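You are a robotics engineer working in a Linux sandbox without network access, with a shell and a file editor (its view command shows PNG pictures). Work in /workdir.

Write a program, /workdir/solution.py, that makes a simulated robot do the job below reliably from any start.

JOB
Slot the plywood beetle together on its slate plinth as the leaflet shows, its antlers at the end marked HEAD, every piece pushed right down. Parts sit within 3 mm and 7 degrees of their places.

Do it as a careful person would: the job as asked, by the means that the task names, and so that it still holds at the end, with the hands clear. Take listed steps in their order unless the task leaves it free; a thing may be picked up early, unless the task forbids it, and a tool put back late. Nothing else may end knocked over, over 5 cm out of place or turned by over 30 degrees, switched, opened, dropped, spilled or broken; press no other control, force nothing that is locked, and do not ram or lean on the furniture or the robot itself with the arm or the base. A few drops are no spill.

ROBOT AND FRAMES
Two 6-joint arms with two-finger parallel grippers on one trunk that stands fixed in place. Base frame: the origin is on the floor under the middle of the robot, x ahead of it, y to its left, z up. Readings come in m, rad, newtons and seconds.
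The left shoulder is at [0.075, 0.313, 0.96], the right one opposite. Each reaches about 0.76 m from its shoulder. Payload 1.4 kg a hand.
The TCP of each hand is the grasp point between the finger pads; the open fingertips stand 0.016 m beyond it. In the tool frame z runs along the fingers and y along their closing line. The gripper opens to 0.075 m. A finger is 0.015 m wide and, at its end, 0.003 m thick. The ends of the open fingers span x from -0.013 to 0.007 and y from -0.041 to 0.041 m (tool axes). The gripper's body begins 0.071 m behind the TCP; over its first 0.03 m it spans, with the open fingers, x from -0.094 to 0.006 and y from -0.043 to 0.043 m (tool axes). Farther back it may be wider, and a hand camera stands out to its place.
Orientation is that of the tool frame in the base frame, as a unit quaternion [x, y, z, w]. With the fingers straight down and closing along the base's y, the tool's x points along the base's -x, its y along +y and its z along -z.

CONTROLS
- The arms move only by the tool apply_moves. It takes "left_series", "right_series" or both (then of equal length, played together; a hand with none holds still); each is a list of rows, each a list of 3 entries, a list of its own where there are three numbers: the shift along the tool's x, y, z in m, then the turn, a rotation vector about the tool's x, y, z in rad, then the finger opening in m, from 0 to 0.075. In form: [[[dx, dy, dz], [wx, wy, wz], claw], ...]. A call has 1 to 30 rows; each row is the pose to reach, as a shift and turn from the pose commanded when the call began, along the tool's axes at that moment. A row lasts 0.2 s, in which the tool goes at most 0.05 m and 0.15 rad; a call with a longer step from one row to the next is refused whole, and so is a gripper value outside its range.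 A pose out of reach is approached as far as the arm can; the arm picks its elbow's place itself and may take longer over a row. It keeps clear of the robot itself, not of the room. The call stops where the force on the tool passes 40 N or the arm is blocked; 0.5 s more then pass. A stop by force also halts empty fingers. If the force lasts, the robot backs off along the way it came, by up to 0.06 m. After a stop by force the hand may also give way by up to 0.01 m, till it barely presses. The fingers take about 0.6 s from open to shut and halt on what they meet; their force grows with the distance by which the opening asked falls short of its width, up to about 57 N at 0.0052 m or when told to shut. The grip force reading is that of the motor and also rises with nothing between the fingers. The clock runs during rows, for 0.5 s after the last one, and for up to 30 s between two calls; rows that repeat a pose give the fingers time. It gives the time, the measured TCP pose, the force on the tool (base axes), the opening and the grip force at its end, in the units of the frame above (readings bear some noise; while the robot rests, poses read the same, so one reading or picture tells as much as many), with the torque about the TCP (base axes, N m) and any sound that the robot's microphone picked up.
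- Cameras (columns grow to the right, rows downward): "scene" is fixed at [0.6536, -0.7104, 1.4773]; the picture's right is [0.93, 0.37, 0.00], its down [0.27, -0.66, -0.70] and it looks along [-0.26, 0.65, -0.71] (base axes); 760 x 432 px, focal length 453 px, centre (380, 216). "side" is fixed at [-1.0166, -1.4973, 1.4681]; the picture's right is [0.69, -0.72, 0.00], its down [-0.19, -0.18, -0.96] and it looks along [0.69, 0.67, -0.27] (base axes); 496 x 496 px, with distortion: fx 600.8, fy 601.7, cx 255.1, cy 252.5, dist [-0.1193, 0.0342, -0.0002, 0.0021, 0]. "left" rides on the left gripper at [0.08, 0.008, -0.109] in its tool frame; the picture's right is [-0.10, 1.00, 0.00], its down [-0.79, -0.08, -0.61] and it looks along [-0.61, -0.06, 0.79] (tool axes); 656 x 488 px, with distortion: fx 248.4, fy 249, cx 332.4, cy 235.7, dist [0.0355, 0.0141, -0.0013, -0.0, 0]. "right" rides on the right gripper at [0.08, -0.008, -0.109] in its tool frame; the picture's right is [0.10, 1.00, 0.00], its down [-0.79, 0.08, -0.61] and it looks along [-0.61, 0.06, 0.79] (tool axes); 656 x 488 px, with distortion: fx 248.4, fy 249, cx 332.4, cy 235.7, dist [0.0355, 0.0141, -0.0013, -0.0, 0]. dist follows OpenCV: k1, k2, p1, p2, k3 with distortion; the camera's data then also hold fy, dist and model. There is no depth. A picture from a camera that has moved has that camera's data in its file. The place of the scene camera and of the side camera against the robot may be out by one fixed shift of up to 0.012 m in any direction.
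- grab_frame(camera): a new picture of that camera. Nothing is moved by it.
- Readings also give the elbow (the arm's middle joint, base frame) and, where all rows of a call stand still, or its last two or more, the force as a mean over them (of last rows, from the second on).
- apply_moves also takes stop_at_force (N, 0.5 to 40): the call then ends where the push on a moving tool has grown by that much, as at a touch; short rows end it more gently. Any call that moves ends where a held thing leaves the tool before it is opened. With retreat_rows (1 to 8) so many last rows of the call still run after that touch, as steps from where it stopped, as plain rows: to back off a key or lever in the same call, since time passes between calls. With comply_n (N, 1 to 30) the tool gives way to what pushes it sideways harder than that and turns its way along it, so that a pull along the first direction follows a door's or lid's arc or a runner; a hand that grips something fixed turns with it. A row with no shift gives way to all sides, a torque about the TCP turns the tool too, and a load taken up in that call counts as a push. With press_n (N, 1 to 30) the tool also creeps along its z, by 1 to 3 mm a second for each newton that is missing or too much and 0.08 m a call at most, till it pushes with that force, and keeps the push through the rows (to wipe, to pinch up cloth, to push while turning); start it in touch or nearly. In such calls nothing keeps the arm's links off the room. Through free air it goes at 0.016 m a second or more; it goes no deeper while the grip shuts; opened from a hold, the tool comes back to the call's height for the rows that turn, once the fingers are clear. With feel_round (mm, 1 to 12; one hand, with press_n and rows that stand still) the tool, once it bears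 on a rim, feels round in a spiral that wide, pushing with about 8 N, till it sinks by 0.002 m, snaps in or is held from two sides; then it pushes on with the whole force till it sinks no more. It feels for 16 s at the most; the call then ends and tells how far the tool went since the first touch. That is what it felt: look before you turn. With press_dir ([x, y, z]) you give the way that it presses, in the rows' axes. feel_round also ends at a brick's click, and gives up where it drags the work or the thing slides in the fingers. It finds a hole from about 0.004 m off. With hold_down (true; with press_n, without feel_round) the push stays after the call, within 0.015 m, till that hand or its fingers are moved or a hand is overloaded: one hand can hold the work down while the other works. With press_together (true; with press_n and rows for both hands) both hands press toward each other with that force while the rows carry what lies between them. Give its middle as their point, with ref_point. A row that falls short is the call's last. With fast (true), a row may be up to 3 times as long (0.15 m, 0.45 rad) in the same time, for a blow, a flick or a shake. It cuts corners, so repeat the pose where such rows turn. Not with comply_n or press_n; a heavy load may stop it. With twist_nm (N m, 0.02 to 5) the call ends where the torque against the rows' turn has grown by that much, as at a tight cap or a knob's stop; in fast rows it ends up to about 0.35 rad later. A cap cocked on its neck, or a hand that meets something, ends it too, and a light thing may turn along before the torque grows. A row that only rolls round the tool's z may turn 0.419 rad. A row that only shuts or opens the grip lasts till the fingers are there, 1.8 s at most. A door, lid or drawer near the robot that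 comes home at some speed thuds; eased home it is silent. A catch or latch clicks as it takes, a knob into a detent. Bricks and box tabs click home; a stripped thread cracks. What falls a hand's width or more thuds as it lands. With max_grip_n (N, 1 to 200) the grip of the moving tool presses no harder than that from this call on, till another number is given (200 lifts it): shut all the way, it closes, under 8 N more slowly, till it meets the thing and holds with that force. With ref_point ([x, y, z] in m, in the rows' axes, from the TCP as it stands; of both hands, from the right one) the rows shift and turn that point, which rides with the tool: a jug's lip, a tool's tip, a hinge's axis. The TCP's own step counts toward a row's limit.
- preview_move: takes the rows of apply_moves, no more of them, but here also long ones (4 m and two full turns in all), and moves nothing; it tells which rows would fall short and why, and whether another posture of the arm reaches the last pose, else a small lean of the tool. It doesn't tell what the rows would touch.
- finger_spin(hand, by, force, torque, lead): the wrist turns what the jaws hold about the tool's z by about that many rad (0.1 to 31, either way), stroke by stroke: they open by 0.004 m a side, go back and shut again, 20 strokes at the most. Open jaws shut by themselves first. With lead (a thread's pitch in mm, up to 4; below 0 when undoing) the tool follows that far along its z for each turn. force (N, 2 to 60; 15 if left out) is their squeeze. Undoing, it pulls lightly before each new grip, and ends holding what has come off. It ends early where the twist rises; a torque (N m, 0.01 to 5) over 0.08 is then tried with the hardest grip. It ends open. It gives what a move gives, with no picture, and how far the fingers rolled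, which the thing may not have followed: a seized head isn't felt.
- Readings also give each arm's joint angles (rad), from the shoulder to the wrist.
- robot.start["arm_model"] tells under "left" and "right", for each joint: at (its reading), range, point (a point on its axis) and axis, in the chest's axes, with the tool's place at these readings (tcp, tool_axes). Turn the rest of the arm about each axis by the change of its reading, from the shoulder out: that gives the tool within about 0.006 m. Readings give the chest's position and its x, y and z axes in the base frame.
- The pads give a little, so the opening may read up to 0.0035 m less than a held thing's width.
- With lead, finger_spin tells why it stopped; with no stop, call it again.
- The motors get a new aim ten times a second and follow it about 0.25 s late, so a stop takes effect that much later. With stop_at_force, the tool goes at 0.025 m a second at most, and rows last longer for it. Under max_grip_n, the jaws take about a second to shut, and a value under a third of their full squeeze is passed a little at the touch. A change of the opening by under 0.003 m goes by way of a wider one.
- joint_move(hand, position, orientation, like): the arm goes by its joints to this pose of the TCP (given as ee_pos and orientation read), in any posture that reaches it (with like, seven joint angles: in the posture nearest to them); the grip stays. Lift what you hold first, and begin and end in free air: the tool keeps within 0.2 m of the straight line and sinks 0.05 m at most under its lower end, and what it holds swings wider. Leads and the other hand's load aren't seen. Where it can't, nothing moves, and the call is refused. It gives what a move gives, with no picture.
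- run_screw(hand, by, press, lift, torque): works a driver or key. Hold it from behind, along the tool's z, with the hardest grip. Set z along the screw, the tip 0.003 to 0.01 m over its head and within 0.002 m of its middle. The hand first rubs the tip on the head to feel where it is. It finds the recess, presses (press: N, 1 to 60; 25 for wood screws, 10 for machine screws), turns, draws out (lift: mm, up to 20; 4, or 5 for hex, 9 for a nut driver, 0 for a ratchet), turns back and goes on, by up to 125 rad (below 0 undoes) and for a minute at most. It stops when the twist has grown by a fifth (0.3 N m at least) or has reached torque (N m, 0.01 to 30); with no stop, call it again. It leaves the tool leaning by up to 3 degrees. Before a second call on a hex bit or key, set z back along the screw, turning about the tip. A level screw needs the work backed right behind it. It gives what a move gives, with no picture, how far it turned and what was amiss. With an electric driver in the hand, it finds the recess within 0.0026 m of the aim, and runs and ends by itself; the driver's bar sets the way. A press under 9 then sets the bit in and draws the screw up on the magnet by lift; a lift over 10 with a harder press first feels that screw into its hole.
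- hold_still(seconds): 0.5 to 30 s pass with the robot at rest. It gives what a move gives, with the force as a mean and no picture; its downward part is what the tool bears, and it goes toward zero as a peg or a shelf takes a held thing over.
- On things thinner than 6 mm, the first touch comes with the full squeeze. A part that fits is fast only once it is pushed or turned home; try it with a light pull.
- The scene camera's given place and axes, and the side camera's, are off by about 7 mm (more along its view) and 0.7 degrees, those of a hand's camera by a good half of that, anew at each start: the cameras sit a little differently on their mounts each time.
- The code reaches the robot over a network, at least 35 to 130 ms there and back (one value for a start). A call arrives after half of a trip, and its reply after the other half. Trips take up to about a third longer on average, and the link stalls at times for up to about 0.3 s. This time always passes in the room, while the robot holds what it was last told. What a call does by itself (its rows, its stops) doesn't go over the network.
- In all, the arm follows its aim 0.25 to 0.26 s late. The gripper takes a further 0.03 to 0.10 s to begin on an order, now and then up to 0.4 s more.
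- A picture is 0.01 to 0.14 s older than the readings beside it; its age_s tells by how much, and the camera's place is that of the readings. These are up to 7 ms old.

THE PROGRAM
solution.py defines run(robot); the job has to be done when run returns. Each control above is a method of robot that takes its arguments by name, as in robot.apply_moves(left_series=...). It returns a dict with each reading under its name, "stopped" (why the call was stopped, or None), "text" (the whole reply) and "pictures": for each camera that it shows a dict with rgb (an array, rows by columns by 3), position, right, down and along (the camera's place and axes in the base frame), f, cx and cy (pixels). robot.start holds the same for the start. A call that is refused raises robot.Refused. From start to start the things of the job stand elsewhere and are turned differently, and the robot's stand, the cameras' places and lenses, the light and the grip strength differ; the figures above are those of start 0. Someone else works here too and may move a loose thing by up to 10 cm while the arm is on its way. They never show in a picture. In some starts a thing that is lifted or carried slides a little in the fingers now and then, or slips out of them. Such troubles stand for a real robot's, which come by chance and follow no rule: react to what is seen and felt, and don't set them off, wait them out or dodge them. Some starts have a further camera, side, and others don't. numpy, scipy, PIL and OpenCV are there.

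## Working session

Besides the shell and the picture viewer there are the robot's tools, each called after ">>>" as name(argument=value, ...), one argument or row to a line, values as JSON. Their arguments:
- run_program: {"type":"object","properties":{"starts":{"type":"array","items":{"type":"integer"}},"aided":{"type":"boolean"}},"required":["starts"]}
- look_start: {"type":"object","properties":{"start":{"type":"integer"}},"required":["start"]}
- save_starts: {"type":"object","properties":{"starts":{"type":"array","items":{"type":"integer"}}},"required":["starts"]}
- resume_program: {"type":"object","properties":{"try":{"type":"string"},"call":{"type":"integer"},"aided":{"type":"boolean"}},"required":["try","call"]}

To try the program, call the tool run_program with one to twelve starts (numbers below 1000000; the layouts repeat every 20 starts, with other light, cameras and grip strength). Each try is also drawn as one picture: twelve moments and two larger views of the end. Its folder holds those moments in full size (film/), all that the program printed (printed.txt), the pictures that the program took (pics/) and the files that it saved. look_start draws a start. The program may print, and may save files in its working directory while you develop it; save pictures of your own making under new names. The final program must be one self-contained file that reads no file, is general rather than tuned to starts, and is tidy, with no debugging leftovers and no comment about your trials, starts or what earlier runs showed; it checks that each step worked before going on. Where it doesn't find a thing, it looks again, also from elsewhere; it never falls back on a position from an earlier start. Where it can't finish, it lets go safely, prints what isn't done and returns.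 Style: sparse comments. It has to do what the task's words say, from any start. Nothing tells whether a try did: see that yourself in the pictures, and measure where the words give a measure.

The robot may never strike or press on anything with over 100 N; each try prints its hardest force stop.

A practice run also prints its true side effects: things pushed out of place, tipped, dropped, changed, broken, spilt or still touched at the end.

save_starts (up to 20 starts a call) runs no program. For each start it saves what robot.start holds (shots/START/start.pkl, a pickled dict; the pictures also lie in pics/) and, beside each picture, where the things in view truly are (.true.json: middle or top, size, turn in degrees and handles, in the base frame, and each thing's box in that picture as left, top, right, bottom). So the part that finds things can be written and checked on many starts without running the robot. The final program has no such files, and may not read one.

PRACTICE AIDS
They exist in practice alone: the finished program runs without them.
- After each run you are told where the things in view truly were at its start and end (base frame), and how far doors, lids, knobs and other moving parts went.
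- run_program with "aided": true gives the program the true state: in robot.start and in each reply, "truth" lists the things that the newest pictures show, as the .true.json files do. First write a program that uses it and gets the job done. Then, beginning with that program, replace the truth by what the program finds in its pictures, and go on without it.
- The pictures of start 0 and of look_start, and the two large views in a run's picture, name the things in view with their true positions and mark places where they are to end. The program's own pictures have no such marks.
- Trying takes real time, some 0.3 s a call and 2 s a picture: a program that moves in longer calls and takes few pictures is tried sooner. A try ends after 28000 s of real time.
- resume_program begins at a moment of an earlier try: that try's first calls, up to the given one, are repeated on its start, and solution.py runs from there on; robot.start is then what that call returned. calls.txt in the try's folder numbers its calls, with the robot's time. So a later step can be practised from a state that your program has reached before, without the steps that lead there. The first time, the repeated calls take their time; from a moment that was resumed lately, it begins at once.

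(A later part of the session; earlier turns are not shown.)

```bash
cd /workdir; cat src/g_hand.py src/h_scene.py
```

```text
DOWN = np.diag([-1.0, 1.0, -1.0])
WIDE = 0.075
DRIFT = spread(0.5, 0.15)
FRICTION = np.array([4.5, 12.5, 9.5, 7.2, 7.5, 7.0]) * 1e-3
STIFFNESS = np.array([80, 80, 80, 10, 10, 10])
DRIFT_LIMIT = spread(8, 0.8)
RUN_IN = np.array([10, 15, 15, 15, 15, 15]) * 1e-3
STEP, TWIST = 0.04, 0.12
PALM = Solid().box((-96, 22), (-70, 70), (-170, -62), GRIPPER).done()
# Balls round the gripper and its camera, in the tool frame: middle and radius.
BALLS = np.array([(-5, 0, 0, 25), (-20, 0, -40, 45), (-40, -25, -95, 62), (-40, 25, -95, 62), (-40, 0, -160, 55),
                  (30, 0, -120, 40), (80, 0, -118, 35)]) * MM


def between(a, b, step, least=1):
    d = untwist(inv(a) @ b)
    n = max(int(max(np.linalg.norm(d[:3]), 0.2 * np.linalg.norm(d[3:])) / step + 0.9), least)
    return [a @ twist(d * k / n) for k in range(1, n + 1)]


class Stuck(Exception):
    """A step cannot go on."""


class Slipped(Exception):
    """A piece has left the fingers that held it."""


class Fixed:
    """A solid that is carried along by a frame."""

    def __init__(self, parent, solid):
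        self.parent, self.solid, self.local = parent, solid, np.eye(4)

    @property
    def pose(self):
        return self.parent.pose @ self.local

    @property
    def motion(self):
        return self.parent.motion


class Tool(Node):
    """The true tool frame: the reading, corrected for base tilt, joint offsets, sag and backlash."""

    def __init__(self, belief, chain, q):
        self.chain, self.q, self.lean = chain, q, np.zeros(6)
        self.errors = belief.grow(np.r_[15, 15, 15, 35, 25, 50, 1, 1.5, 6, 6, [0.7] * 6] * 1e-3,
                                  np.r_[[0] * 6, 1, 0, 10, 4, -3, [-0.8] * 5] * 1e-3)
        base = Node(belief, belief.room, frame(p=chain.root), spread(4, 1))
        super().__init__(belief, base, inv(base.local), DRIFT)

    def terms(self, q, lean):
        return np.hstack([np.eye(6), np.diag(self.chain.load(q))[:, 1:5], np.diag(lean)])

    def support(self):
        T, motion = super().support()
        B = self.terms(self.q, self.lean)
        frames = [T @ F for F in self.chain.frames(self.q + B @ self.belief.x[self.errors])]
        axes = np.array([F[:3, k] for F, k in zip(frames, self.chain.AXES)])
        motion[:, self.errors] += np.hstack([np.cross([F[:3, 3] for F in frames], axes), axes]).T @ B
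        return frames[-1] @ self.chain.tool, motion

    def joints_for(self, poses, lean=np.zeros(6)):
        """The readings at which the tool truly has these poses."""
        q = self.chain.solve(inv(self.parent.pose @ self.local) @ poses @ inv(twist(self.off)))
        shift = self.terms(np.reshape(q, (-1, 6))[-1], lean) @ self.belief.x[self.errors]
        return q - shift

    def pose_for(self, q):
        shift = self.terms(np.reshape(q, (-1, 6))[-1], np.zeros(6)) @ self.belief.x[self.errors]
        return self.parent.pose @ self.local @ self.chain.pose(q + shift) @ twist(self.off)


class Hand:
    def __init__(self, robot, belief, side):
        self.robot, self.belief, self.side = robot, belief, side
        self.outward = 1 if side == "left" else -1
        self.chain = Chain(robot.start, side)
        read = self.read_pose(robot.start)
        self.tool = Tool(belief, self.chain, self.chain.solve(read))
        self.camera = Node(belief, self.tool, inv(read) @ View(robot.start["pictures"][side]).told,
                           spread((2.5, 2.5, 5), 0.5))
        self.fingers = [Fixed(self.tool, finger_solid(s)) for s in (-1, 1)]
        self.masks = [Fixed(self.tool, finger_solid(s, 1.5)) for s in (-1, 1)]
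        self.palm = Fixed(self.tool, PALM)
        self.command = self.aim = self.tool.q
        self.drift, self.synced, self.yielding = np.zeros(6), False, False
        self.opening, self.piece, self.other = min(robot.start[side + "_width"], WIDE), None, None
        self.take(robot.start)

    @property
    def q(self):
        return self.tool.q

    @property
    def pose(self):
        return self.tool.pose

    def read_pose(self, reply):
        return frame(Rotation.from_quat(reply[self.side + "_orientation"]).as_matrix(), reply[self.side + "_ee_pos"])

    def take(self, reply):
        before = self.chain.pose(self.q)
        read = self.read_pose(reply)
        moved = np.linalg.norm(untwist(inv(before) @ read) * np.repeat([1, 0.2], 3))
        self.tool.q = self.chain.solve(read)
        self.tool.lean = np.tanh((self.command - self.q) / (0.5 * FRICTION))
        self.belief.fade(self.tool.at, np.exp(-moved / 0.15 - min(moved / 0.02, 0.1)), DRIFT)
        self.belief.refresh()
        self.width, self.force = reply[self.side + "_width"], np.array(reply[self.side + "_ft_force"])
        self.angles = list(reply[self.side + "_joint angles"])
        gap = max(self.width, self.piece.pinch.width if self.piece and self.opening < self.width else 0)
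        for pair in (self.fingers, self.masks):
            for finger, s in zip(pair, (-1, 1)):
                finger.local = frame(p=s * gap / 2 * Y)

    def call(self, control, **arguments):
        """Use a control of the robot. An arm at rest creeps, so both take the new readings."""
        reply = getattr(self.robot, control)(**arguments)
        for hand in (self, self.other):
            hand.take(reply)
        return reply

    def sync(self):
        """Rows count from the commanded pose, which no reading tells; a move to a named pose makes it known."""
        q, pose = self.q, self.chain.pose(self.q)
        try:
            reply = self.call("joint_move", hand=self.side, position=pose[:3, 3].tolist(), like=self.angles,
                              orientation=Rotation.from_matrix(pose[:3, :3]).as_quat().tolist())
        except self.robot.Refused:
            return
        self.command, self.synced = q, not reply["stopped"]

    def send(self, commands, opening=None, **options):
        """Play joint-space commands as rows; False if a call ended early."""
        if opening is not None:
            self.opening = float(np.clip(opening, 0, WIDE))
        commands = list(commands)
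        while commands:
            origin, rows = self.chain.pose(self.command), []
            while commands and len(rows) < 30:
                pose, last = self.chain.pose(commands[0]), self.chain.pose(self.command)
                step = untwist(inv(last) @ pose)
                excess = max(np.linalg.norm(step[:3]) / 0.047, np.linalg.norm(step[3:]) / 0.14)
                self.command = commands.pop(0) if excess < 1 else (self.command + commands[0]) / 2 \
                    if excess < 1.8 else self.command + (commands[0] - self.command) * 0.8 / excess
                row = untwist(inv(origin) @ self.chain.pose(self.command))
                rows.append([row[:3].tolist(), row[3:].tolist(), self.opening])
            reply = self.call("apply_moves", **{self.side + "_series": rows}, **options)
            cut = reply["stopped"] or "as far as the arm can" in reply["text"]
            if cut:
                self.command, self.aim, self.synced = self.q, self.q, False
            if self.piece and not self.opening and self.width < 0.002:
                raise Slipped(self)
            if "the other arm" in reply["text"] and not (self.other.piece or self.yielding):
                self.other.give_way()
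                self.sync()
            if cut:
                return False
        return True

    def give_way(self):
        """Draw back a little from the other arm."""
        steps = np.array([(0, 6, 2), (-4, 4, 3), (0, 3, 5), (3, 5, 3), (-5, 0, 3), (0, 0, 6)]) * (0.01, 0.01 * self.outward, 0.01)
        q = self.nearby([shifted(self.pose, step) for step in steps]).clip(*(self.chain.limits + (0.05, -0.05)).T)
        self.yielding = True
        self.swing(q[self.gap(q, self.other).argmax()], rest=1)
        self.yielding = False

    def follow(self, path, rest=0, onward=False, **options):
        """Run through joint readings, leading each joint by its friction."""
        last, commands = self.aim if onward else self.q, []
        lead = self.command - last
        for q in path:
            moving = np.abs(q - last) > 0.15 * FRICTION
            lead = np.where(moving, FRICTION * np.sign(q - last), lead.clip(-FRICTION, FRICTION))
            last = np.where(moving, q, last)
            commands.append(q + lead)
        self.aim = path[-1]
        return self.send(commands + commands[-1:] * rest, **options)

    def line(self, pose, step=STEP, **options):
        lean = np.tanh((self.tool.joints_for(pose) - self.q) / FRICTION)
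        return self.follow(self.tool.joints_for(np.array(between(self.pose, pose, step)), lean), **options)

    def aiming(self, poses, lean):
        """Joint readings for these poses, less the error with which the arm has lately arrived."""
        shift, spin_ = -self.drift.reshape(2, 3) @ turn(Z * self.q[0]).T
        return self.tool.joints_for(np.array([frame(turn(spin_) @ T[:3, :3], T[:3, 3] + shift) for T in poses]), lean)

    def approach(self, start, goal, end=None, **options):
        """Go from start to goal, and on to end, with every joint running steadily one way so that its lag repeats."""
        a, b = self.aiming([start, goal], 0 * self.q)
        sense = np.where(b - a < -0.001, -1, 1)
        extra = sense * (RUN_IN - np.abs(b - a)).clip(0)
        run, on = between(start, goal, 0.005, 4), between(goal, end, 0.003) if end is not None else []
        path = self.aiming([start, *run, *on], sense)
        path[:len(run) + 1] -= np.outer(np.linspace(len(run) / 4, 0, len(run) + 1).clip(0, 1), extra)
        back = self.tool.joints_for(np.array(between(self.pose, start, 0.01)))[:-1]
        return self.follow([*back, path[0], *path], rest=1, **options)

    def go_on(self, pose):
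        """Continue an approach from where it was aimed."""
        end = self.aiming([pose], self.tool.lean)[0]
        rows = len(between(self.chain.pose(self.aim), self.chain.pose(end), 0.004))
        return self.follow(np.linspace(self.aim, end, rows + 1)[1:], rest=1, onward=True)

    def learn(self, shift, spin_=(0, 0, 0)):
        """Take over part of the error with which the last approach ended."""
        gain = 0.8 if np.linalg.norm(shift) > 0.0012 else 0.4
        miss = np.array([gain * shift, 0.5 * np.array(spin_)]) @ turn(Z * self.q[0])
        self.drift = (self.drift + miss.ravel()).clip(-DRIFT_LIMIT, DRIFT_LIMIT)

    def wind(self, force, point):
        """How far the soft joints must be wound up to bear on a point with a force."""
        return self.chain.jacobian(self.q).T @ np.r_[force, np.cross(point - self.pose[:3, 3], force)] / STIFFNESS

    def nearby(self, poses):
        q = self.tool.joints_for(np.array([self.pose, *poses]))
        return self.q + q[1:] - q[0]

    def push(self, force, point, sink=0.0):
        wind = self.wind(force, point)
        command = self.nearby([lifted(self.pose, -sink)])[0] + wind + FRICTION * np.tanh(wind / FRICTION)
        return self.send([*np.linspace(self.command, command, 5)[1:], command])

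    def wiggle(self, force, point, middle, swing):
        """Bear on a point and twist to and fro about the upright through it."""
        angles = middle + swing * np.sin(np.arange(11) * np.pi / 5)
        poses = frame(p=point) @ spin(2, angles) @ frame(p=-point) @ lifted(self.pose, -0.002)
        return self.follow(self.nearby(poses) + self.wind(force, point), onward=True)

    def ease(self):
        self.aim = self.q
        return self.send(np.linspace(self.command, self.q, 3)[[1, 2, 2]])

    def balls(self, q):
        """Middles and radii of balls that cover the arm."""
        frames = self.chain.frames(q)
        joints = [T[..., None, :3, 3] for T in frames[1:5]]
        steps = np.linspace(0, 1, 5)[1:, None]
        tool = frames[-1] @ self.chain.tool
        gripper = BALLS[:, :3] @ np.swapaxes(tool[..., :3, :3], -1, -2) + tool[..., None, :3, 3]
        links = [a + steps * (b - a) for a, b in zip(joints[:2], joints[1:])] + [joints[3]]
        return np.concatenate(links + [gripper], -2), np.r_[[0.055] * 9, BALLS[:, 3]]

    def gap(self, q, other, other_q=None):
        """How far the arm at these joint angles stays from the other one."""
        (a, ra), (b, rb) = self.balls(q), other.balls(other.q if other_q is None else other_q)
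        return (np.linalg.norm(a[..., :, None, :] - b[..., None, :, :], axis=-1) - ra[:, None] - rb).min((-1, -2))

    def arc(self, a, b):
        poses = self.chain.pose(np.linspace(a, b, 9))
        steps = np.array([untwist(inv(u) @ v) for u, v in zip(poses, poses[1:])])
        n = 8 * max(np.linalg.norm(steps[:, :3], axis=1).max() / STEP, np.linalg.norm(steps[:, 3:], axis=1).max() / TWIST)
        return np.linspace(a, b, int(n) + 2)[1:]

    def swing(self, *stops, **options):
        if not self.synced:
            self.sync()
        stops = [self.q, *stops]
        return self.follow(np.vstack([self.arc(a, b) for a, b in zip(stops, stops[1:])]), **options)

    def grip(self, opening, rows=3, **options):
        return self.send([self.command] * rows, opening, **options)
IN_GROOVE = spread((0.7, 0.3, 0.1), (0.8, 0.1, 0.2))
ANYWHERE = spread((40, 40, 0), (0, 0, 6))


class Piece(Node):
    def __init__(self, rack, name, x, y):
        self.kind, self.place, self.seat, self.pinch = KINDS[name], "rack", None, None
        local = frame(turn(-Z * np.pi / 2), np.array([x, y, BOARD_TOP]) * MM)
        super().__init__(rack.belief, rack, local, IN_GROOVE, self.kind.solid, name)


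class Slab(Node):
    """A board that lies on the bench; marks are its rectangles with their inner and outer colour."""

    def __init__(self, bench, name, solid, size, top, marks):
        super().__init__(bench.belief, bench, np.eye(4), ANYWHERE, solid, name)
        self.size, self.top, self.marks, self.found = size, top, marks, False


class Scene:
    def __init__(self, robot):
        self.belief = Belief()
        self.hands = [Hand(robot, self.belief, side) for side in ("left", "right")]
        self.hands[0].other, self.hands[1].other = self.hands[::-1]
        self.bench = Node(self.belief, self.belief.room, frame(p=BENCH_HEIGHT * Z), spread((0, 0, 10), 0),
                          Solid().box((0, 1200), (-1000, 1000), (-30, 0), BENCH).done())
        self.plinth = Slab(self.bench, "plinth", plinth_solid(), PLINTH_SIZE, PLINTH_TOP,
                           [([(0, 0, *PLINTH_SIZE)], SLATE, BENCH), (HOLES, HOLE, SLATE)])
        self.racks = [Slab(self.bench, "rack", rack_solid(size, grooves), size, BOARD_TOP, [([(0, 0, *size)], BOARD, BENCH)])
                      for size, grooves in RACKS]
        self.pieces = [Piece(rack, *groove[:3]) for rack, (_, grooves) in zip(self.racks, RACKS) for groove in grooves]
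        self.slabs = self.racks + [self.plinth]

    def on(self, slab):
        return [slab] + [p for p in self.pieces if slab in (p.parent, p.parent.parent)]

    def seated(self, name=None):
        return [p for p in self.pieces if p.place == "seated" and name in (None, p.name)]

    def things(self):
        return [b for slab in self.slabs if slab.found for b in self.on(slab)] + \
               [p for p in self.pieces if p.place in ("held", "loose")]

    def bodies(self, things):
        return things + [b for hand in self.hands for b in hand.masks + [hand.palm]] + [self.bench]

    def picture(self, hand):
        hand.call("hold_still", seconds=0.5)
        return View(hand.robot.grab_frame(camera=hand.side)["pictures"][hand.side])

    def best_match(self, view, hand, wanted, starts, blur=10.0, bodies=None):
        bodies = bodies or self.bodies(list(dict.fromkeys(self.things() + wanted)))
        matches = [self.belief.match(view, hand.camera, bodies, wanted, start, blur) for start in starts]
        return max(matches, key=lambda match: match.score)

    def fit_fingers(self, view, hand):
        """Find where the camera truly sits on the hand."""
        starts = [self.belief.x.copy() for _ in range(5)]
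        for start, depth in zip(starts, np.linspace(-1.6, 1.6, 5)):
            start[hand.camera.at.start + 2] += depth * hand.camera.sd[2]
        match = self.best_match(view, hand, hand.fingers, starts, bodies=hand.fingers + [hand.palm])
        if match.share(*hand.fingers) > 0.4:
            self.belief.accept(match)

    def outlines(self, view, hand, slab, count=3):
        """Rough poses of a slab, by matching its marks in the picture laid flat on the bench."""
        cell, coarse, margin = 0.002, 3, 32
        xs, ys = np.arange(0.1, 0.88, cell), np.arange(-0.6, 0.6, cell)
        grid = np.stack(np.broadcast_arrays(xs[:, None], ys, self.bench.pose[2, 3] + slab.top * MM), -1)
        view.pose = hand.camera.pose
        local = carry(inv(view.pose), grid)
        local[..., 2] = local[..., 2].clip(NEAR)
        uv = view.project(local)
        covered = view.render([b for h in self.hands for b in h.masks + [h.palm]])[0] > 0
        covered = cv2.remap(cv2.dilate(covered.astype(np.uint8), np.ones((7, 7))), uv.astype(np.float32), None, 0)
        valid = view.inside(uv, 4) & (covered == 0)
        tone = cv2.GaussianBlur(tone_of(255 * view.sample(uv) ** (1 / GAMMA)), (0, 0), 0.8)
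        slope = np.array(np.gradient(tone, axis=(0, 1)))
        size = np.sqrt((slope ** 2).sum((0, 3))) + 1e-6
        sides = 24
        yaws = np.arange(90) * 4 * DEG
        votes = np.zeros((len(yaws), len(xs[::coarse]), len(ys[::coarse])), np.float32)
        for rectangles, inner, outer in slab.marks:
            want = tone_of(np.array(inner, float)) - tone_of(np.array(outer, float))
            strength = np.linalg.norm(want)
            gx, gy = slope @ (want / strength)
            maps = []
            for angle in np.arange(sides) * 2 * np.pi / sides:
                along = -(gx * np.cos(angle) + gy * np.sin(angle))
                vote = (along / size).clip(0) ** 3 * (along / (0.12 * strength)).clip(0, 1)
                vote = cv2.blur(cv2.dilate(np.where(valid, vote, 0.25).astype(np.float32), np.ones((5, 5))), (3, 3))
                maps.append(np.pad(vote[::coarse, ::coarse], margin))
            points = np.vstack([rim_points(*r) for r in rectangles])
            for vote, yaw in zip(votes, yaws):
                shifts = np.round(points[:, :2] @ turn(Z * yaw)[:2, :2].T / (cell * coarse)).astype(int) + margin
                facing = np.round((points[:, 2] + yaw) * sides / (2 * np.pi)).astype(int) % sides
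                for (i, j), k in zip(shifts, facing):
                    vote += maps[k][i:i + vote.shape[0], j:j + vote.shape[1]] / (len(points) * len(slab.marks))
        found = []
        for _ in range(count):
            k, i, j = np.unravel_index(votes.argmax(), votes.shape)
            place = [xs[i * coarse], ys[j * coarse], self.bench.pose[2, 3]]
            found += [(votes[n, i, j], frame(turn(Z * yaws[n]), place)) for n in (k, k - len(yaws) // 2)]
            votes[np.abs(np.sin(yaws - yaws[k])) < 0.3, max(i - 5, 0):i + 6, max(j - 5, 0):j + 6] = 0
        return found

    def locate(self, view, hand, slab, outlines):
        """Try the rough poses of a slab with the full model; True if one of them holds."""
        belief, group, best = self.belief, self.on(slab), None
        kept = belief.x.copy(), belief.P.copy(), slab.local
        for vote, pose in outlines:
            if not slab.found:
                slab.put(self.bench, inv(self.bench.pose) @ pose, ANYWHERE)
            match = self.best_match(view, hand, group, [belief.supposing(hand.camera, slab, pose)], 8.0)
            match.score += 150 * (vote - 0.5) * (slab is self.plinth)
            if best is None or match.score > best[0].score:
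                best = match, slab.local
        if best and best[0].share(*group) > (0.33 if slab is self.plinth else 0.4) and best[0].score > 50:
            slab.local, slab.found = best[1], True
            belief.accept(best[0])
            return True
        belief.x, belief.P, slab.local = kept
        belief.refresh()
        return False

    def search(self, view, hand):
        """Look for every slab in a picture whose camera may still be far off."""
        todo, seen = list(self.slabs), []
        while todo:
            outlines = {slab: self.outlines(view, hand, slab) for slab in todo}
            for slab in sorted(todo, key=lambda s: -outlines[s][0][0]):
                todo.remove(slab)
                if self.locate(view, hand, slab, [o for o in outlines[slab] if o[0] > 0.42]):
                    seen.append(slab)
                    break
        return seen


def tone_of(colour):
    tone = np.log(colour + 12)
    return tone - 0.4 * tone.mean(-1, keepdims=True)


def rim_points(x, y, length, width):
    """Points round a rectangle, in m, each with the direction of its outward normal."""
    points = []
    for k, (out, span) in enumerate([(length, width), (width, length)] * 2):
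        n = max(round(span / 14), 1)
        for along in (np.arange(n) + 0.5) / n - 0.5:
            p = complex(x, y) + complex(out / 2, along * span) * 1j ** k
            points.append((p.real * MM, p.imag * MM, k * np.pi / 2))
    return np.array(points)
```

```bash
cd /workdir; cat src/i_plan.py; cat dev/lib.py
```

```text
TIP, LIFT, HOVER, PLAY = 0.016, 0.016, 0.01, 7 * DEG
STAND_FRONT, STAND_TOP = 0.155, 0.865
RELAY_COST, AWKWARD = 10, 2
LEANS = np.array([0, 3, -3, 6, -6, 9, -9]) * DEG
# How far above its seat a piece first meets what carries it.
ENTRY = {"leg arch": 0.0103, "name plate": 0.0103, "spine": 0.02, "wing case": 0.032, "large rib": 0.042,
         "middle rib": 0.033, "neck shield": 0.03, "tail rib": 0.024, "head piece": 0.024, "antlers": 0.022}


# A way to hold a piece: its width between the pads, the openings to come and to leave with,
# how well the pads fix it, and how it may slide.
Pinch = namedtuple("Pinch", "width wide narrow fixed slide")
FLAT = Pinch(0.006, 0.03, 0.018, spread((1.5, 0.15, 1.5), (0.25, 1.2, 0.25)), spread((1.5, 0, 2.5), (0, 1.5, 0)))
# Holds by the edges leave the hand free to lean, as the far grooves need: the width, the room to
# open, and the middle of the fingertips with their slant in the sheet's plane.
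EDGEWISE = {"spine": (21.4, 2.2, [(14, 49.5, 0)]), "large rib": (47.4, 2.6, [(0, 36.5, 0)]),
            "antlers": (15.6, 9, [(28.6, 45, 26.6), (-28.6, 45, -26.6)])}


def edgewise(grasp):
    return np.abs(grasp[..., 1, 1]) < 0.5


def pinch_of(piece, grasp):
    if not edgewise(grasp):
        return FLAT
    width, room = np.array(EDGEWISE[piece.name][:2]) * MM
    return Pinch(width, width + room, width + room, spread((1, 1.5, 1.5), (2, 1, 1.2)), spread((0.3, 1.5, 2.5), (1.5, 0.3, 0.3)))


def lattice(xs, ys, zs, step):
    axes = [np.linspace(a, b, int((b - a) / step) + 2) for a, b in (xs, ys, zs)]
    points = np.stack(np.meshgrid(*axes), -1).reshape(-1, 3)
    return points[((points == points.min(0)) | (points == points.max(0))).any(1)]


def finger_points():
    points = []
    for z in np.r_[16:-20:-4, -20:-71:-7]:
        t, a, b = (np.interp(-z, -FINGER[:, 0], FINGER[:, k]) for k in (1, 2, 3))
        points += [(x, y, z) for x in np.linspace(min(b, -8), max(a, 7), int((a - b) / 6) + 3) for y in (0, t)]
    return np.array(points) * MM


FINGER_POINTS = finger_points()


@cache
def gripper_points(opening, pad=5):
    finger = FINGER_POINTS + opening / 2 * Y
    body = [lattice((-94, 7 + pad), (-43 - pad, 43 + pad), (-110, -71 + pad / 2), 12),
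            lattice((-80, -8), (-36, 36), (-200, -110), 24), lattice((30, 104), (-30, 30), (-145, -92), 16)]
    return np.vstack([finger, finger * (1, -1, 1), np.vstack(body) * MM])


class Obstacles:
    """The things on the bench as obstacles."""

    def __init__(self, scene, without=(), pad=5):
        self.floor, self.pad = scene.bench.pose[2, 3], pad
        self.top, self.plates = self.floor + 0.03, []
        for piece in scene.pieces:
            if piece.at not in [p.at for p in without] and piece.place not in ("held", "lost"):
                self.add(piece.kind, piece.pose)
        self.boards = [(inv(s.pose), np.array(s.size) * MM / 2, (s.top + 10.5 * (s in scene.racks)) * MM) for s in scene.slabs]
        self.back = max(s.pose[0, 3] + s.size[0] * MM / 2 for s in scene.racks) + 0.02

    def add(self, kind, pose):
        self.plates = self.plates + [(kind, inv(pose), carry(pose, [0, 0, 0.03]))]
        self.top = max(self.top, carry(pose, kind.rim)[:, 2].max())

    def including(self, kind, pose):
        room = copy(self)
        room.add(kind, pose)
        return room

    def clearance(self, points):
        height = points[:, 2] - self.floor
        gap = min(height.min(), 0.03, ((self.back + 0.5 * height - points[:, 0]) * 0.89).min())
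        gap = min(gap, np.maximum(points[:, 0] - STAND_FRONT, points[:, 2] - STAND_TOP).min())
        points = points[points[:, 2] < self.top + 0.03]
        if not len(points):
            return gap
        for T, half, top in self.boards:
            local = carry(T, points)
            gap = min(gap, np.maximum((np.abs(local[:, :2]) - half).max(1), local[:, 2] - top).min())
        return min(gap, self.from_pieces(points))

    def from_pieces(self, points):
        lo, hi, gap = points.min(0), points.max(0), 0.03
        for kind, T, middle in self.plates:
            if np.linalg.norm(middle - middle.clip(lo, hi)) < kind.length * MM / 2 + 0.05:
                gap = min(gap, kind.distance(carry(T, points)).min())
        return gap


@cache
def grasps(name):
    """Tool poses that pinch a standing piece from above, in its frame, and their costs."""
    kind, poses, costs = KINDS[name], [], []
    for tilt in np.arange(-60, 61, 6) * DEG:
        inward, across = np.array([np.sin(tilt), -np.cos(tilt)]), np.array([np.cos(tilt), np.sin(tilt)])
        for offset in np.arange(-130, 131, 4 if kind.length < 200 else 7):
            ray = offset * across + np.arange(-150, 130)[:, None] * inward
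            inside = kind.outside(*ray.T) < 0
            for depth in (11, 14, 19, 24) if inside.any() else ():
                tip = ray[inside.argmax()] + depth * inward
                pad = tip + np.outer([-5, 0, 5] * 3, across) - np.outer(np.repeat([1, 5, 8], 3), inward)
                if (kind.outside(*pad.T) > -0.5).any():
                    continue
                for side in (-1, 1):
                    y, z = side * Y, np.insert(inward, 1, 0)
                    poses.append(frame(np.array([np.cross(y, z), y, z]).T, np.insert(tip, 1, 0) * MM - TIP * z))
                    costs.append((tilt / (25 * DEG)) ** 2 + (pad[4, 0] / 30) ** 2 + (24 - depth) / 8)
    for x, z, tilt in EDGEWISE[name][2] if name in EDGEWISE else ():
        for side in (-1, 1):
            for lean in np.arange(-12, 46, 3) * DEG:
                tips = frame(p=np.array([x, 0, z]) * MM) @ spin(1, np.pi - tilt * DEG) @ spin(2, side * np.pi / 2)
                poses.append(tips @ frame(p=-0.006 * Z) @ spin(1, -lean) @ frame(p=(0.002, 0, 0.006 - TIP)))
                costs.append(7 + (lean / (25 * DEG)) ** 2)
    return np.array(poses), np.array(costs)


def strain(hand, poses, least=0.005):
    """What it costs to hold these poses: infinite beyond the arm's limits, small well inside them."""
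    q = hand.tool.joints_for(poses)
    slack, spare = hand.chain.slack(q), hand.chain.spare(q)
    cost = ((least + 0.015 - spare).clip(0) / 0.007) ** 2 + ((0.3 - slack).clip(0) / 0.2) ** 2
    return np.where((spare > least) & (slack > 0.07), cost, np.inf)


def tipping(lean):
    return np.clip(lean, -PLAY, PLAY)


def leaned(poses, lean):
    """Grasps of a piece that tips over within its play in the groove; the hand leans on by the rest."""
    play = tipping(lean)
    tipped = frame(p=0.004 * Z) @ spin(0, play) @ frame(p=-0.004 * Z) @ poses
    out = spin(0, lean - play) @ tipped
    pads = (0, 0, TIP / 2, 1)
    out[..., 3] += tipped @ pads - out @ pads
    return out


def raised(hand, pose, points, height):
    """Joints for the same pose lifted clear of the bench, drawn in where the arm is too short for that."""
    pose = lifted(pose, max(height - carry(pose, points)[:, 2].min(), 0))
    inward = (hand.chain.root - pose[:3, 3]) * (1, 1, 0)
    q = hand.tool.joints_for(np.array([shifted(pose, inward * k) for k in np.arange(0, 0.5, 0.005)]))
    return q[np.argmax(hand.chain.spare(q) > 0.013)].clip(*(hand.chain.limits + (0.08, -0.08)).T)


def rise_clearance(hand, pose, points, room):
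    path = np.linspace(hand.tool.joints_for(pose), raised(hand, pose, points, room.top + 0.02), 6)[:-1]
    return min(room.clearance(carry(T, points)) for T in hand.tool.pose_for(path))


def way_out(hand, tool, kind, pose, opening, room):
    """Where the open fingers go, within the sheet's plane, to be free of it; None if there is no way."""
    points, grasp, best = gripper_points(opening, room.pad), inv(pose) @ tool, (np.inf, None)
    fingers = carry(grasp, points[:2 * len(FINGER_POINTS)])[:, ::2] / MM
    for angle in [np.arctan2(*-grasp[::2, 2])] if edgewise(grasp) else np.array([0, 25, -25, 50, -50]) * DEG:
        way = np.array([np.sin(angle), np.cos(angle)])
        travel = next((s for s in range(16, 90, 4) if kind.outside(*(fingers + s * way).T).min() > 9), None)
        if travel is None:
            continue
        path = np.array([shifted(tool, pose[:3, ::2][:, :2] @ way * travel * MM * k) for k in (0.33, 0.66, 1)])
        cost = strain(hand, path).max() + travel / 20 + abs(angle)
        if cost < best[0] and min(room.clearance(carry(T, points)) for T in path) > 0.002:
            if rise_clearance(hand, path[-1], points, room.including(kind, pose)) > 0.002:
                best = cost, path[-1]
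    return best[1]


def takes(hand, piece):
    """The grasps of a standing piece, each with its cost and the lean of the hand that brings it within reach."""
    (poses, base), costs = grasps(piece.name), []
    for lean in LEANS:
        tool = piece.pose @ leaned(poses, lean)
        cost = np.maximum(strain(hand, tool), strain(hand, lifted(tool, LIFT))) + (lean / (4.5 * DEG)) ** 2
        costs.append(np.where(edgewise(poses) & (lean != 0), np.inf, cost))
    return poses, base + np.min(costs, 0), LEANS[np.argmin(costs, 0)]


def seat_costs(hand, piece, seat, poses):
    tool = seat @ poses
    return np.maximum(strain(hand, tool, 0.008), strain(hand, lifted(tool, ENTRY[piece.name] + HOVER), 0.008))


def can_pick(hand, piece, grasp, lean, room):
    tool, pinch = piece.pose @ leaned(grasp, lean), pinch_of(piece, grasp)
    load = np.vstack([gripper_points(pinch.width, room.pad), carry(inv(grasp), piece.kind.rim)])
    return (room.clearance(carry(tool, gripper_points(pinch.wide, room.pad))) > 0.003
            and rise_clearance(hand, lifted(tool, LIFT), load, room) > 0.001
            and way_out(hand, tool, piece.kind, piece.pose, pinch.wide, room) is not None)


def can_seat(hand, piece, grasp, seat, room):
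    tool, entry, pinch = seat @ grasp, lifted(seat @ grasp, ENTRY[piece.name] + HOVER), pinch_of(piece, grasp)
    closed = gripper_points(pinch.width, room.pad)
    return (room.clearance(carry(tool, gripper_points(pinch.narrow, room.pad))) > 0.002
            and room.clearance(carry((tool + entry) / 2, closed)) > 0.003
            and rise_clearance(hand, entry, np.vstack([closed, carry(inv(grasp), piece.kind.rim)]), room) > 0.001
            and way_out(hand, tool, piece.kind, seat, pinch.narrow, room) is not None)


def postures(piece, seat):
    """The ways a piece may go into a seat, with their costs; the name plate may lean within its play."""
    leans = (0, -3, 3) if piece.name == "name plate" else (0,)
    return [(abs(lean), seat @ spin(2, flip * np.pi) @ spin(0, lean * DEG))
            for flip in range(1 + piece.kind.symmetric) for lean in leans]


Route = namedtuple("Route", "cost piece hand grasp lean seat")


def direct_route(scene, piece, seat):
    """The cheapest way for one hand to take a standing piece and set it into its seat."""
    routes = []
    for hand in scene.hands:
        poses, picking, leans = takes(hand, piece)
        for extra, way in postures(piece, seat):
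            costs = extra + picking + seat_costs(hand, piece, scene.plinth.pose @ way, poses)
            routes += [Route(costs[i], piece, hand, poses[i], leans[i], way) for i in np.flatnonzero(np.isfinite(costs))]
    found = []
    for extra, pad in ((0, 5), (6, 0)):
        room = Obstacles(scene, [piece], pad)
        for route in sorted(routes, key=lambda r: r.cost)[:4000]:
            if found and route.cost + extra > found[0].cost:
                break
            if (can_seat(route.hand, piece, route.grasp, scene.plinth.pose @ route.seat, room)
                    and can_pick(route.hand, piece, route.grasp, route.lean, room)):
                found = [route._replace(cost=route.cost + extra)]
    return found[0] if found else None


def awkward(scene):
    """Whether some seat is within easy reach of neither hand."""
    for name, seat in sum(STEPS, []):
        piece = next(p for p in scene.pieces if p.name == name)
        poses, costs = grasps(name)
        best = min((costs + seat_costs(hand, piece, scene.plinth.pose @ way, poses)).min()
                   for hand in scene.hands for _, way in postures(piece, seat))
        if best > AWKWARD:
            return True
    return False


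def ground(scene, points):
    """The height of whatever lies flat under these points; nan where the bench may end."""
    corners = np.vstack([carry(rack.pose, rack.solid.corners) for rack in scene.racks])
    known = ((points > corners.min(0) - (0.025, 0, 0)) & (points < corners.max(0)))[..., :2].all(-1)
    height = np.zeros(known.shape)
    rails = [[(x, y, 19.4, length) for _, x, y, length in grooves] for _, grooves in RACKS]
    for slab, uneven in zip(scene.slabs, rails + [HOLES]):
        local = carry(inv(slab.pose), points)[..., :2] / MM
        height[(np.abs(local) < np.array(slab.size) / 2).all(-1)] = slab.top
        for x, y, *size in uneven:
            height[(np.abs(local - (x, y)) < np.array(size) / 2).all(-1)] = np.nan
    return np.where(known, scene.bench.pose[2, 3] + height * MM, np.nan)


def free_spots(scene, piece, room):
    """Upright poses with level ground all round the piece's foot: on the bench, between rails or on the plinth."""
    right, left = sorted(rack.pose[1, 3] for rack in scene.racks)
    front = min(rack.pose[0, 3] - rack.size[0] * MM / 2 for rack in scene.racks)
    spots = [frame(turn(Z * yaw), (x, y, room.floor)) for x in np.arange(front - 0.01, front + 0.16, 0.01)
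             for y in np.arange(right + 0.1, left - 0.1, 0.02) for yaw in np.arange(12) * np.pi / 12]
    for rack, (_, grooves) in zip(scene.racks, RACKS):
        lanes = {(a[1] + b[1]) / 2 for a, b in zip(grooves, grooves[1:]) if a[2] == b[2]}
        spots += [rack.pose @ frame(turn(Z * np.pi / 2), (x * MM, y, 0)) for x in sorted(lanes) for y in np.arange(-0.1, 0.1, 0.01)]
    spots += [scene.plinth.pose @ frame(p=(x, y, 0)) for x in np.arange(-0.1, 0.1, 0.008) for y in (-0.071, 0.071)]
    half = np.abs(piece.kind.outline[piece.kind.outline[:, 1] < 12, 0]).max() + 8
    foot = lattice((-half, half), (-13, 13), (0, 0), 6) * MM
    spots = np.array(spots)
    heights = ground(scene, np.array([carry(spot, foot) for spot in spots]))
    spots[:, 2, 3] = heights[:, 0]
    spots = spots[np.ptp(heights, axis=1) < 0.001]
    around = piece.kind.rim[::3] * (1, 4, 1)
    spots = np.array([spot for spot in spots if room.from_pieces(carry(spot, around)) > 0.01]).reshape(-1, 4, 4)
    return np.concatenate([spots, spots @ spin(2, np.pi)])


def cheapest(costs, count=None):
    return np.argsort(costs)[:np.isfinite(costs).sum()][:count]


def varied(poses, costs, test):
    """For each slant of the hand, the cheapest grasp that passes a test."""
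    slants = defaultdict(list)
    for i in cheapest(costs):
        slants[tuple(poses[i, :3, 1:3].round(3).flat)].append(i)
    return [i for group in slants.values() for i in islice(filter(test, group[:30]), 1)]


def relay_route(scene, piece, seat):
    """A route to a spot on level ground from which the piece can be taken anew and set into its seat."""
    room, (poses, base) = Obstacles(scene, [piece], 0), grasps(piece.name)
    spots, first, second = free_spots(scene, piece, room), [], []
    for hand in scene.hands:
        if hand.piece is piece:
            first = [Route(0, piece, hand, inv(piece.pose) @ hand.pose, 0, None)]
        elif piece.place != "held":
            _, costs, leans = takes(hand, piece)
            first += [Route(costs[i], piece, hand, poses[i], leans[i], None)
                      for i in varied(poses, costs, lambda i: can_pick(hand, piece, poses[i], leans[i], room))]
        for extra, way in postures(piece, seat):
            costs = extra + base + seat_costs(hand, piece, scene.plinth.pose @ way, poses)
            second += [Route(costs[i], piece, hand, poses[i], 0, way)
                       for i in varied(poses, costs, lambda i: can_seat(hand, piece, poses[i], scene.plinth.pose @ way, room))]
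    if not (first and second and len(spots)):
        return None
    a, b = (np.array([r.cost + seat_costs(r.hand, piece, spots, r.grasp) for r in routes]).T for routes in (first, second))
    total, there = a.min(1) + b.min(1) + 60 * (scene.racks[0].pose[0, 3] - 0.08 - spots[:, 0, 3]).clip(0), copy(piece)
    for k in cheapest(total, 150):
        there.pose = spots[k]
        if any(can_pick(second[i].hand, there, second[i].grasp, 0, room) for i in cheapest(b[k], 3)):
            for i in cheapest(a[k], 3):
                if can_seat(first[i].hand, piece, first[i].grasp, spots[k], room):
                    return first[i]._replace(cost=total[k] + RELAY_COST, seat=spots[k])
    return None


def resting_spot(scene, hand):
    """Any spot where a hand can stand the piece that it holds."""
    piece, room = hand.piece, Obstacles(scene, pad=0)
    spots, grasp = free_spots(scene, piece, room), inv(piece.pose) @ hand.pose
    costs = seat_costs(hand, piece, spots, grasp) + np.linalg.norm(spots[:, :3, 3] - piece.pose[:3, 3], axis=1)
    return next((spots[k] for k in cheapest(costs) if can_seat(hand, piece, grasp, spots[k], room)), None)


def lookouts(hand, other, room, kind, pose, drop):
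    """Joint angles from which a hand sees a piece face on, now and once it has sunk by drop; the best first."""
    rng = np.random.default_rng(1)
    q = rng.uniform((-1.3, -2.4, 0.3, 0.5, -0.7, -1.8), (1.3, -0.2, 2.4, 1.7, 0.7, 1.8), (40000, 6))
    q[:, 3] -= q[:, 1] + q[:, 2]
    q = np.vstack([hand.q, q[hand.chain.slack(q) > 0.15]])
    cameras = hand.tool.pose_for(q) @ inv(hand.pose) @ hand.camera.pose
    reach = 0.4 * kind.length * MM
    rays = carry(pose, [(-reach, 0, 0), (reach, 0, 0), (0, 0, 0.03), (0, 0, -drop)]) - cameras[:, None, :3, 3]
    local = rays @ cameras[:, :3, :3]
    u, v = np.abs(local[..., 0]) / local[..., 2], local[..., 1] / local[..., 2]
    free = (local[..., 2] > 0.1) & (u < 1.0) & (v > -0.75) & ((v < -0.12) | ((u > 0.5) & (v < 0.15)))
    ray = rays.mean(1)
    distance = np.linalg.norm(ray, axis=1)
    facing, dip = np.abs(ray @ pose[:3, 1]) / distance, -ray[:, 2] / distance
    balls, radii = hand.balls(q)
    roomy = (balls[:, 8:, 0] - radii[8:]).min(1) > STAND_FRONT - 0.02
    fit = np.flatnonzero(free.all(1) & (facing > 0.3) & (dip > 0.2) & roomy)
    cost = (distance / 0.2) ** 2 / facing + 4 * (dip - 0.5) ** 2
    cost[0] *= 0.7
    rim = carry(pose, kind.rim[np.linspace(0, len(kind.rim) // 2, 20).astype(int)]) - drop * Z
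    cost = cost[fit] / (0.03 + in_sight(cameras[fit, :3, 3], rim, room, other, drop).mean(1))
    cost += 0.3 * np.abs(q[fit] - hand.q).max(1)
    return q[fit[np.argsort(cost)]], np.sort(cost)


def in_sight(eyes, points, room, hand, drop):
    """Which points each eye sees past the pieces and past an arm that has sunk by drop."""
    rays = points - eyes[:, None]
    seen = np.ones(rays.shape[:2], bool)
    for kind, T, _ in room.plates:
        a, d = carry(T, eyes)[:, None], rays @ T[:3, :3].T
        t = -a[..., 1] / (d[..., 1] + 1e-9)
        hit = (a + t.clip(0, 1)[..., None] * d) / MM
        seen &= (t < 0) | (t > 0.98) | (kind.outside(hit[..., 0], hit[..., 2]) > 0)
    for middle, radius in zip(*(np.delete(a, 9, 0) for a in hand.balls(hand.q))):
        to = (middle - drop * Z - eyes)[:, None]
        t = ((to * rays).sum(-1) / (rays ** 2).sum(-1)).clip(0, 1)
        seen &= np.linalg.norm(to - t[..., None] * rays, axis=-1) > 0.8 * radius
    return seen
import glob as _g,os,sys,pickle,json,time
os.environ.setdefault('OMP_NUM_THREADS','1');os.environ.setdefault('OPENBLAS_NUM_THREADS','1')
for _f in sorted(_g.glob('/workdir/src/[a-z]_*.py')): exec(compile(open(_f).read(),_f,'exec'))
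from vw import g,sheet,lab
np.set_printoptions(precision=2,suppress=True,linewidth=200)
class Fake:
    def __init__(s,st): s.start=pickle.load(open(f'/workdir/shots/{st}/start.pkl','rb'))
def truth(st): return json.load(open(f'/workdir/shots/{st}/pics/000_scene.true.json'))['things']
def overlay(v,bodies,wanted,z=2,crop=None,p=.7):
    u,vv=np.meshgrid(np.arange(v.w*z)/z,np.arange(v.h*z)/z)
    U=np.stack([u,vv],-1)
    if crop: U=U[int(crop[1]*z):int(crop[3]*z),int(crop[0]*z):int(crop[2]*z)]
    im=np.ascontiguousarray(g((255*v.sample(U)**(1/GAMMA)).clip(0,255)[:,:,::-1],p))
    if wanted:
        uv=v.edge_points(bodies,wanted,3)[2]
        if crop: uv=uv-crop[:2]
        for a in uv: cv2.circle(im,tuple(np.round(a*z*16).astype(int)),8,(0,255,0),-1,cv2.LINE_AA,4)
    return im
def yawof(T): return np.arctan2(T[1,0],T[0,0])/DEG
LAY={0:(0,0),1:(0,-50),2:(-50,0),3:(-150,0),4:(-200,0),5:(-50,-50),6:(-150,50),7:(-50,50),8:(-50,-50),9:(-50,50),10:(-50,50),11:(-100,0),12:(0,50),13:(-100,50),14:(-150,0),15:(-100,0),16:(-50,-50),17:(-50,-50),18:(-100,0),19:(0,0)}
PL={0:(.522,.025,-163),1:(.534,-.021,101),2:(.474,.017,-83),3:(.405,.01,-100),4:(.319,.029,70),5:(.495,-.029,-113),6:(.377,.069,-87),7:(.469,.128,171),8:(.491,-.039,-80),9:(.49,.071,-114),10:(.47,.051,31),11:(.419,.044,26),12:(.548,.075,-99),13:(.468,.078,-91),14:(.392,.005,-93),15:(.426,.015,-88),16:(.478,-.094,-178),17:(.467,.003,-177),18:(.39,.008,-93),19:(.522,.07,-165)}
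def ideal(st):
    S=Scene(Fake(st));ox,oy=LAY[st]
    S.racks[0].put(S.bench,frame(p=[.545+ox*MM,-.279+oy*MM,0]),ANYWHERE*0);S.racks[1].put(S.bench,frame(p=[.545+ox*MM,.3025+oy*MM,0]),ANYWHERE*0)
    S.plinth.put(S.bench,frame(turn(Z*PL[st][2]*DEG),[*PL[st][:2],0]),ANYWHERE*0)
    for s in S.slabs: s.found=True
    return S
COUNT=[0];LOGF=[None];T0=time.time()
class Counted:
    def __init__(s,r,n=0): s.r,s.n,s.start,s.last=r,n,r.start,None
    def __getattr__(s,k):
        f=getattr(s.r,k)
        if k=='Refused': return f
        def call(**a):
            s.n+=1;s.last=r=f(**a)
            t=' '.join(l[:110] for l in r['text'].split('\n') if l.strip() and not l.strip().startswith(('clock','left_','right_','chest','stops so far','truth')) and 'joints allow' not in l)
            if k!='grab_frame' and (t or r.get('stopped')): note('!!',k,s.n,t[:200] or r.get('stopped'))
            return r
        return call
REG={}
for _n,_k in KINDS.items(): REG['k'+_n]=_k;REG['s'+_n]=_k.solid
class _P(pickle.Pickler):
    def persistent_id(s,o):
        if isinstance(o,(Counted,Fake)): return 'robot'
        if isinstance(o,(Kind,Solid)): return next((n for n,v in REG.items() if v is o),None)
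def dump(o,path): _P(open(path,'wb')).dump(o)
def load(path,robot=None):
    u=pickle.Unpickler(open(path,'rb'));u.persistent_load=lambda n:robot if n=='robot' else REG[n];return u.load()
def show(K,h,v,tag='',z=1.5,crop=None):
    S=K.scene;v.pose=h.camera.pose;th=S.things()
    if crop is None:
        f=h.other.piece or h.piece
        c=np.array([330,160]) if f is None or f is h.piece else v.project(carry(inv(v.pose),f.pose[:3,3])).clip((200,150),(456,338))
        crop=(int(c[0])-200,int(c[1])-150,int(c[0])+200,int(c[1])+150)
    return lab(overlay(v,S.bodies(th),th,z=z,crop=crop),tag)
def note(*w):
    if LOGF[0] is None: LOGF[0]=open('log.txt','w')
    if w[0]=='before look':
        COUNT[0]+=1;_,K,h,v=w;tag=sys._getframe(2).f_code.co_name;dump((K,h,{k:x for k,x in v.picture.items()},tag),'k%03d.pkl'%COUNT[0]);return
    if w[0]=='checkpoint':
        K=w[1];k=len(K.scene.seated());n=K.hands[0].robot.n;dump((K,n),'c%02d.pkl'%k);w=('#####',k,'call',n,'cpu %.0f'%time.process_time())
    if w[0]=='look':
        _,K,h,v,m=w;tag=sys._getframe(2).f_code.co_name;th=K.scene.things();held=h.piece or h.other.piece
        low=['%s %.2f/%d'%(b.name,m.share(b),m.count(b)) for b in th if m.count(b)>40 and m.share(b)<.35]
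        w=('LOOK',COUNT[0],h.side[0],tag,'%.2f/%d'%(m.share(*th),m.count(*th)))+(('held %.2f/%d'%(m.share(held),m.count(held)),held.off/MM) if held else ())+tuple(low)
        tr=h.robot.last.get('truth') if getattr(h.robot,'last',None) else None
        if tr and held:
            c=carry(held.pose,[held.kind.outline[:,0].mean()*0,0,held.kind.height*MM/2]);d=min((np.array(t['centre'])-c for t in tr),key=np.linalg.norm);w+=('true',d/MM)
    with np.printoptions(precision=1): print('%4d'%(time.time()-T0),*w,file=LOGF[0],flush=True)
def relook(run,i,**k):
    K,h,pic,tag=load(f'/workdir/runs/{run}/k{i:03d}.pkl');v=View(pic);m=K.fit(h,v);return K,h,v,m,tag
```

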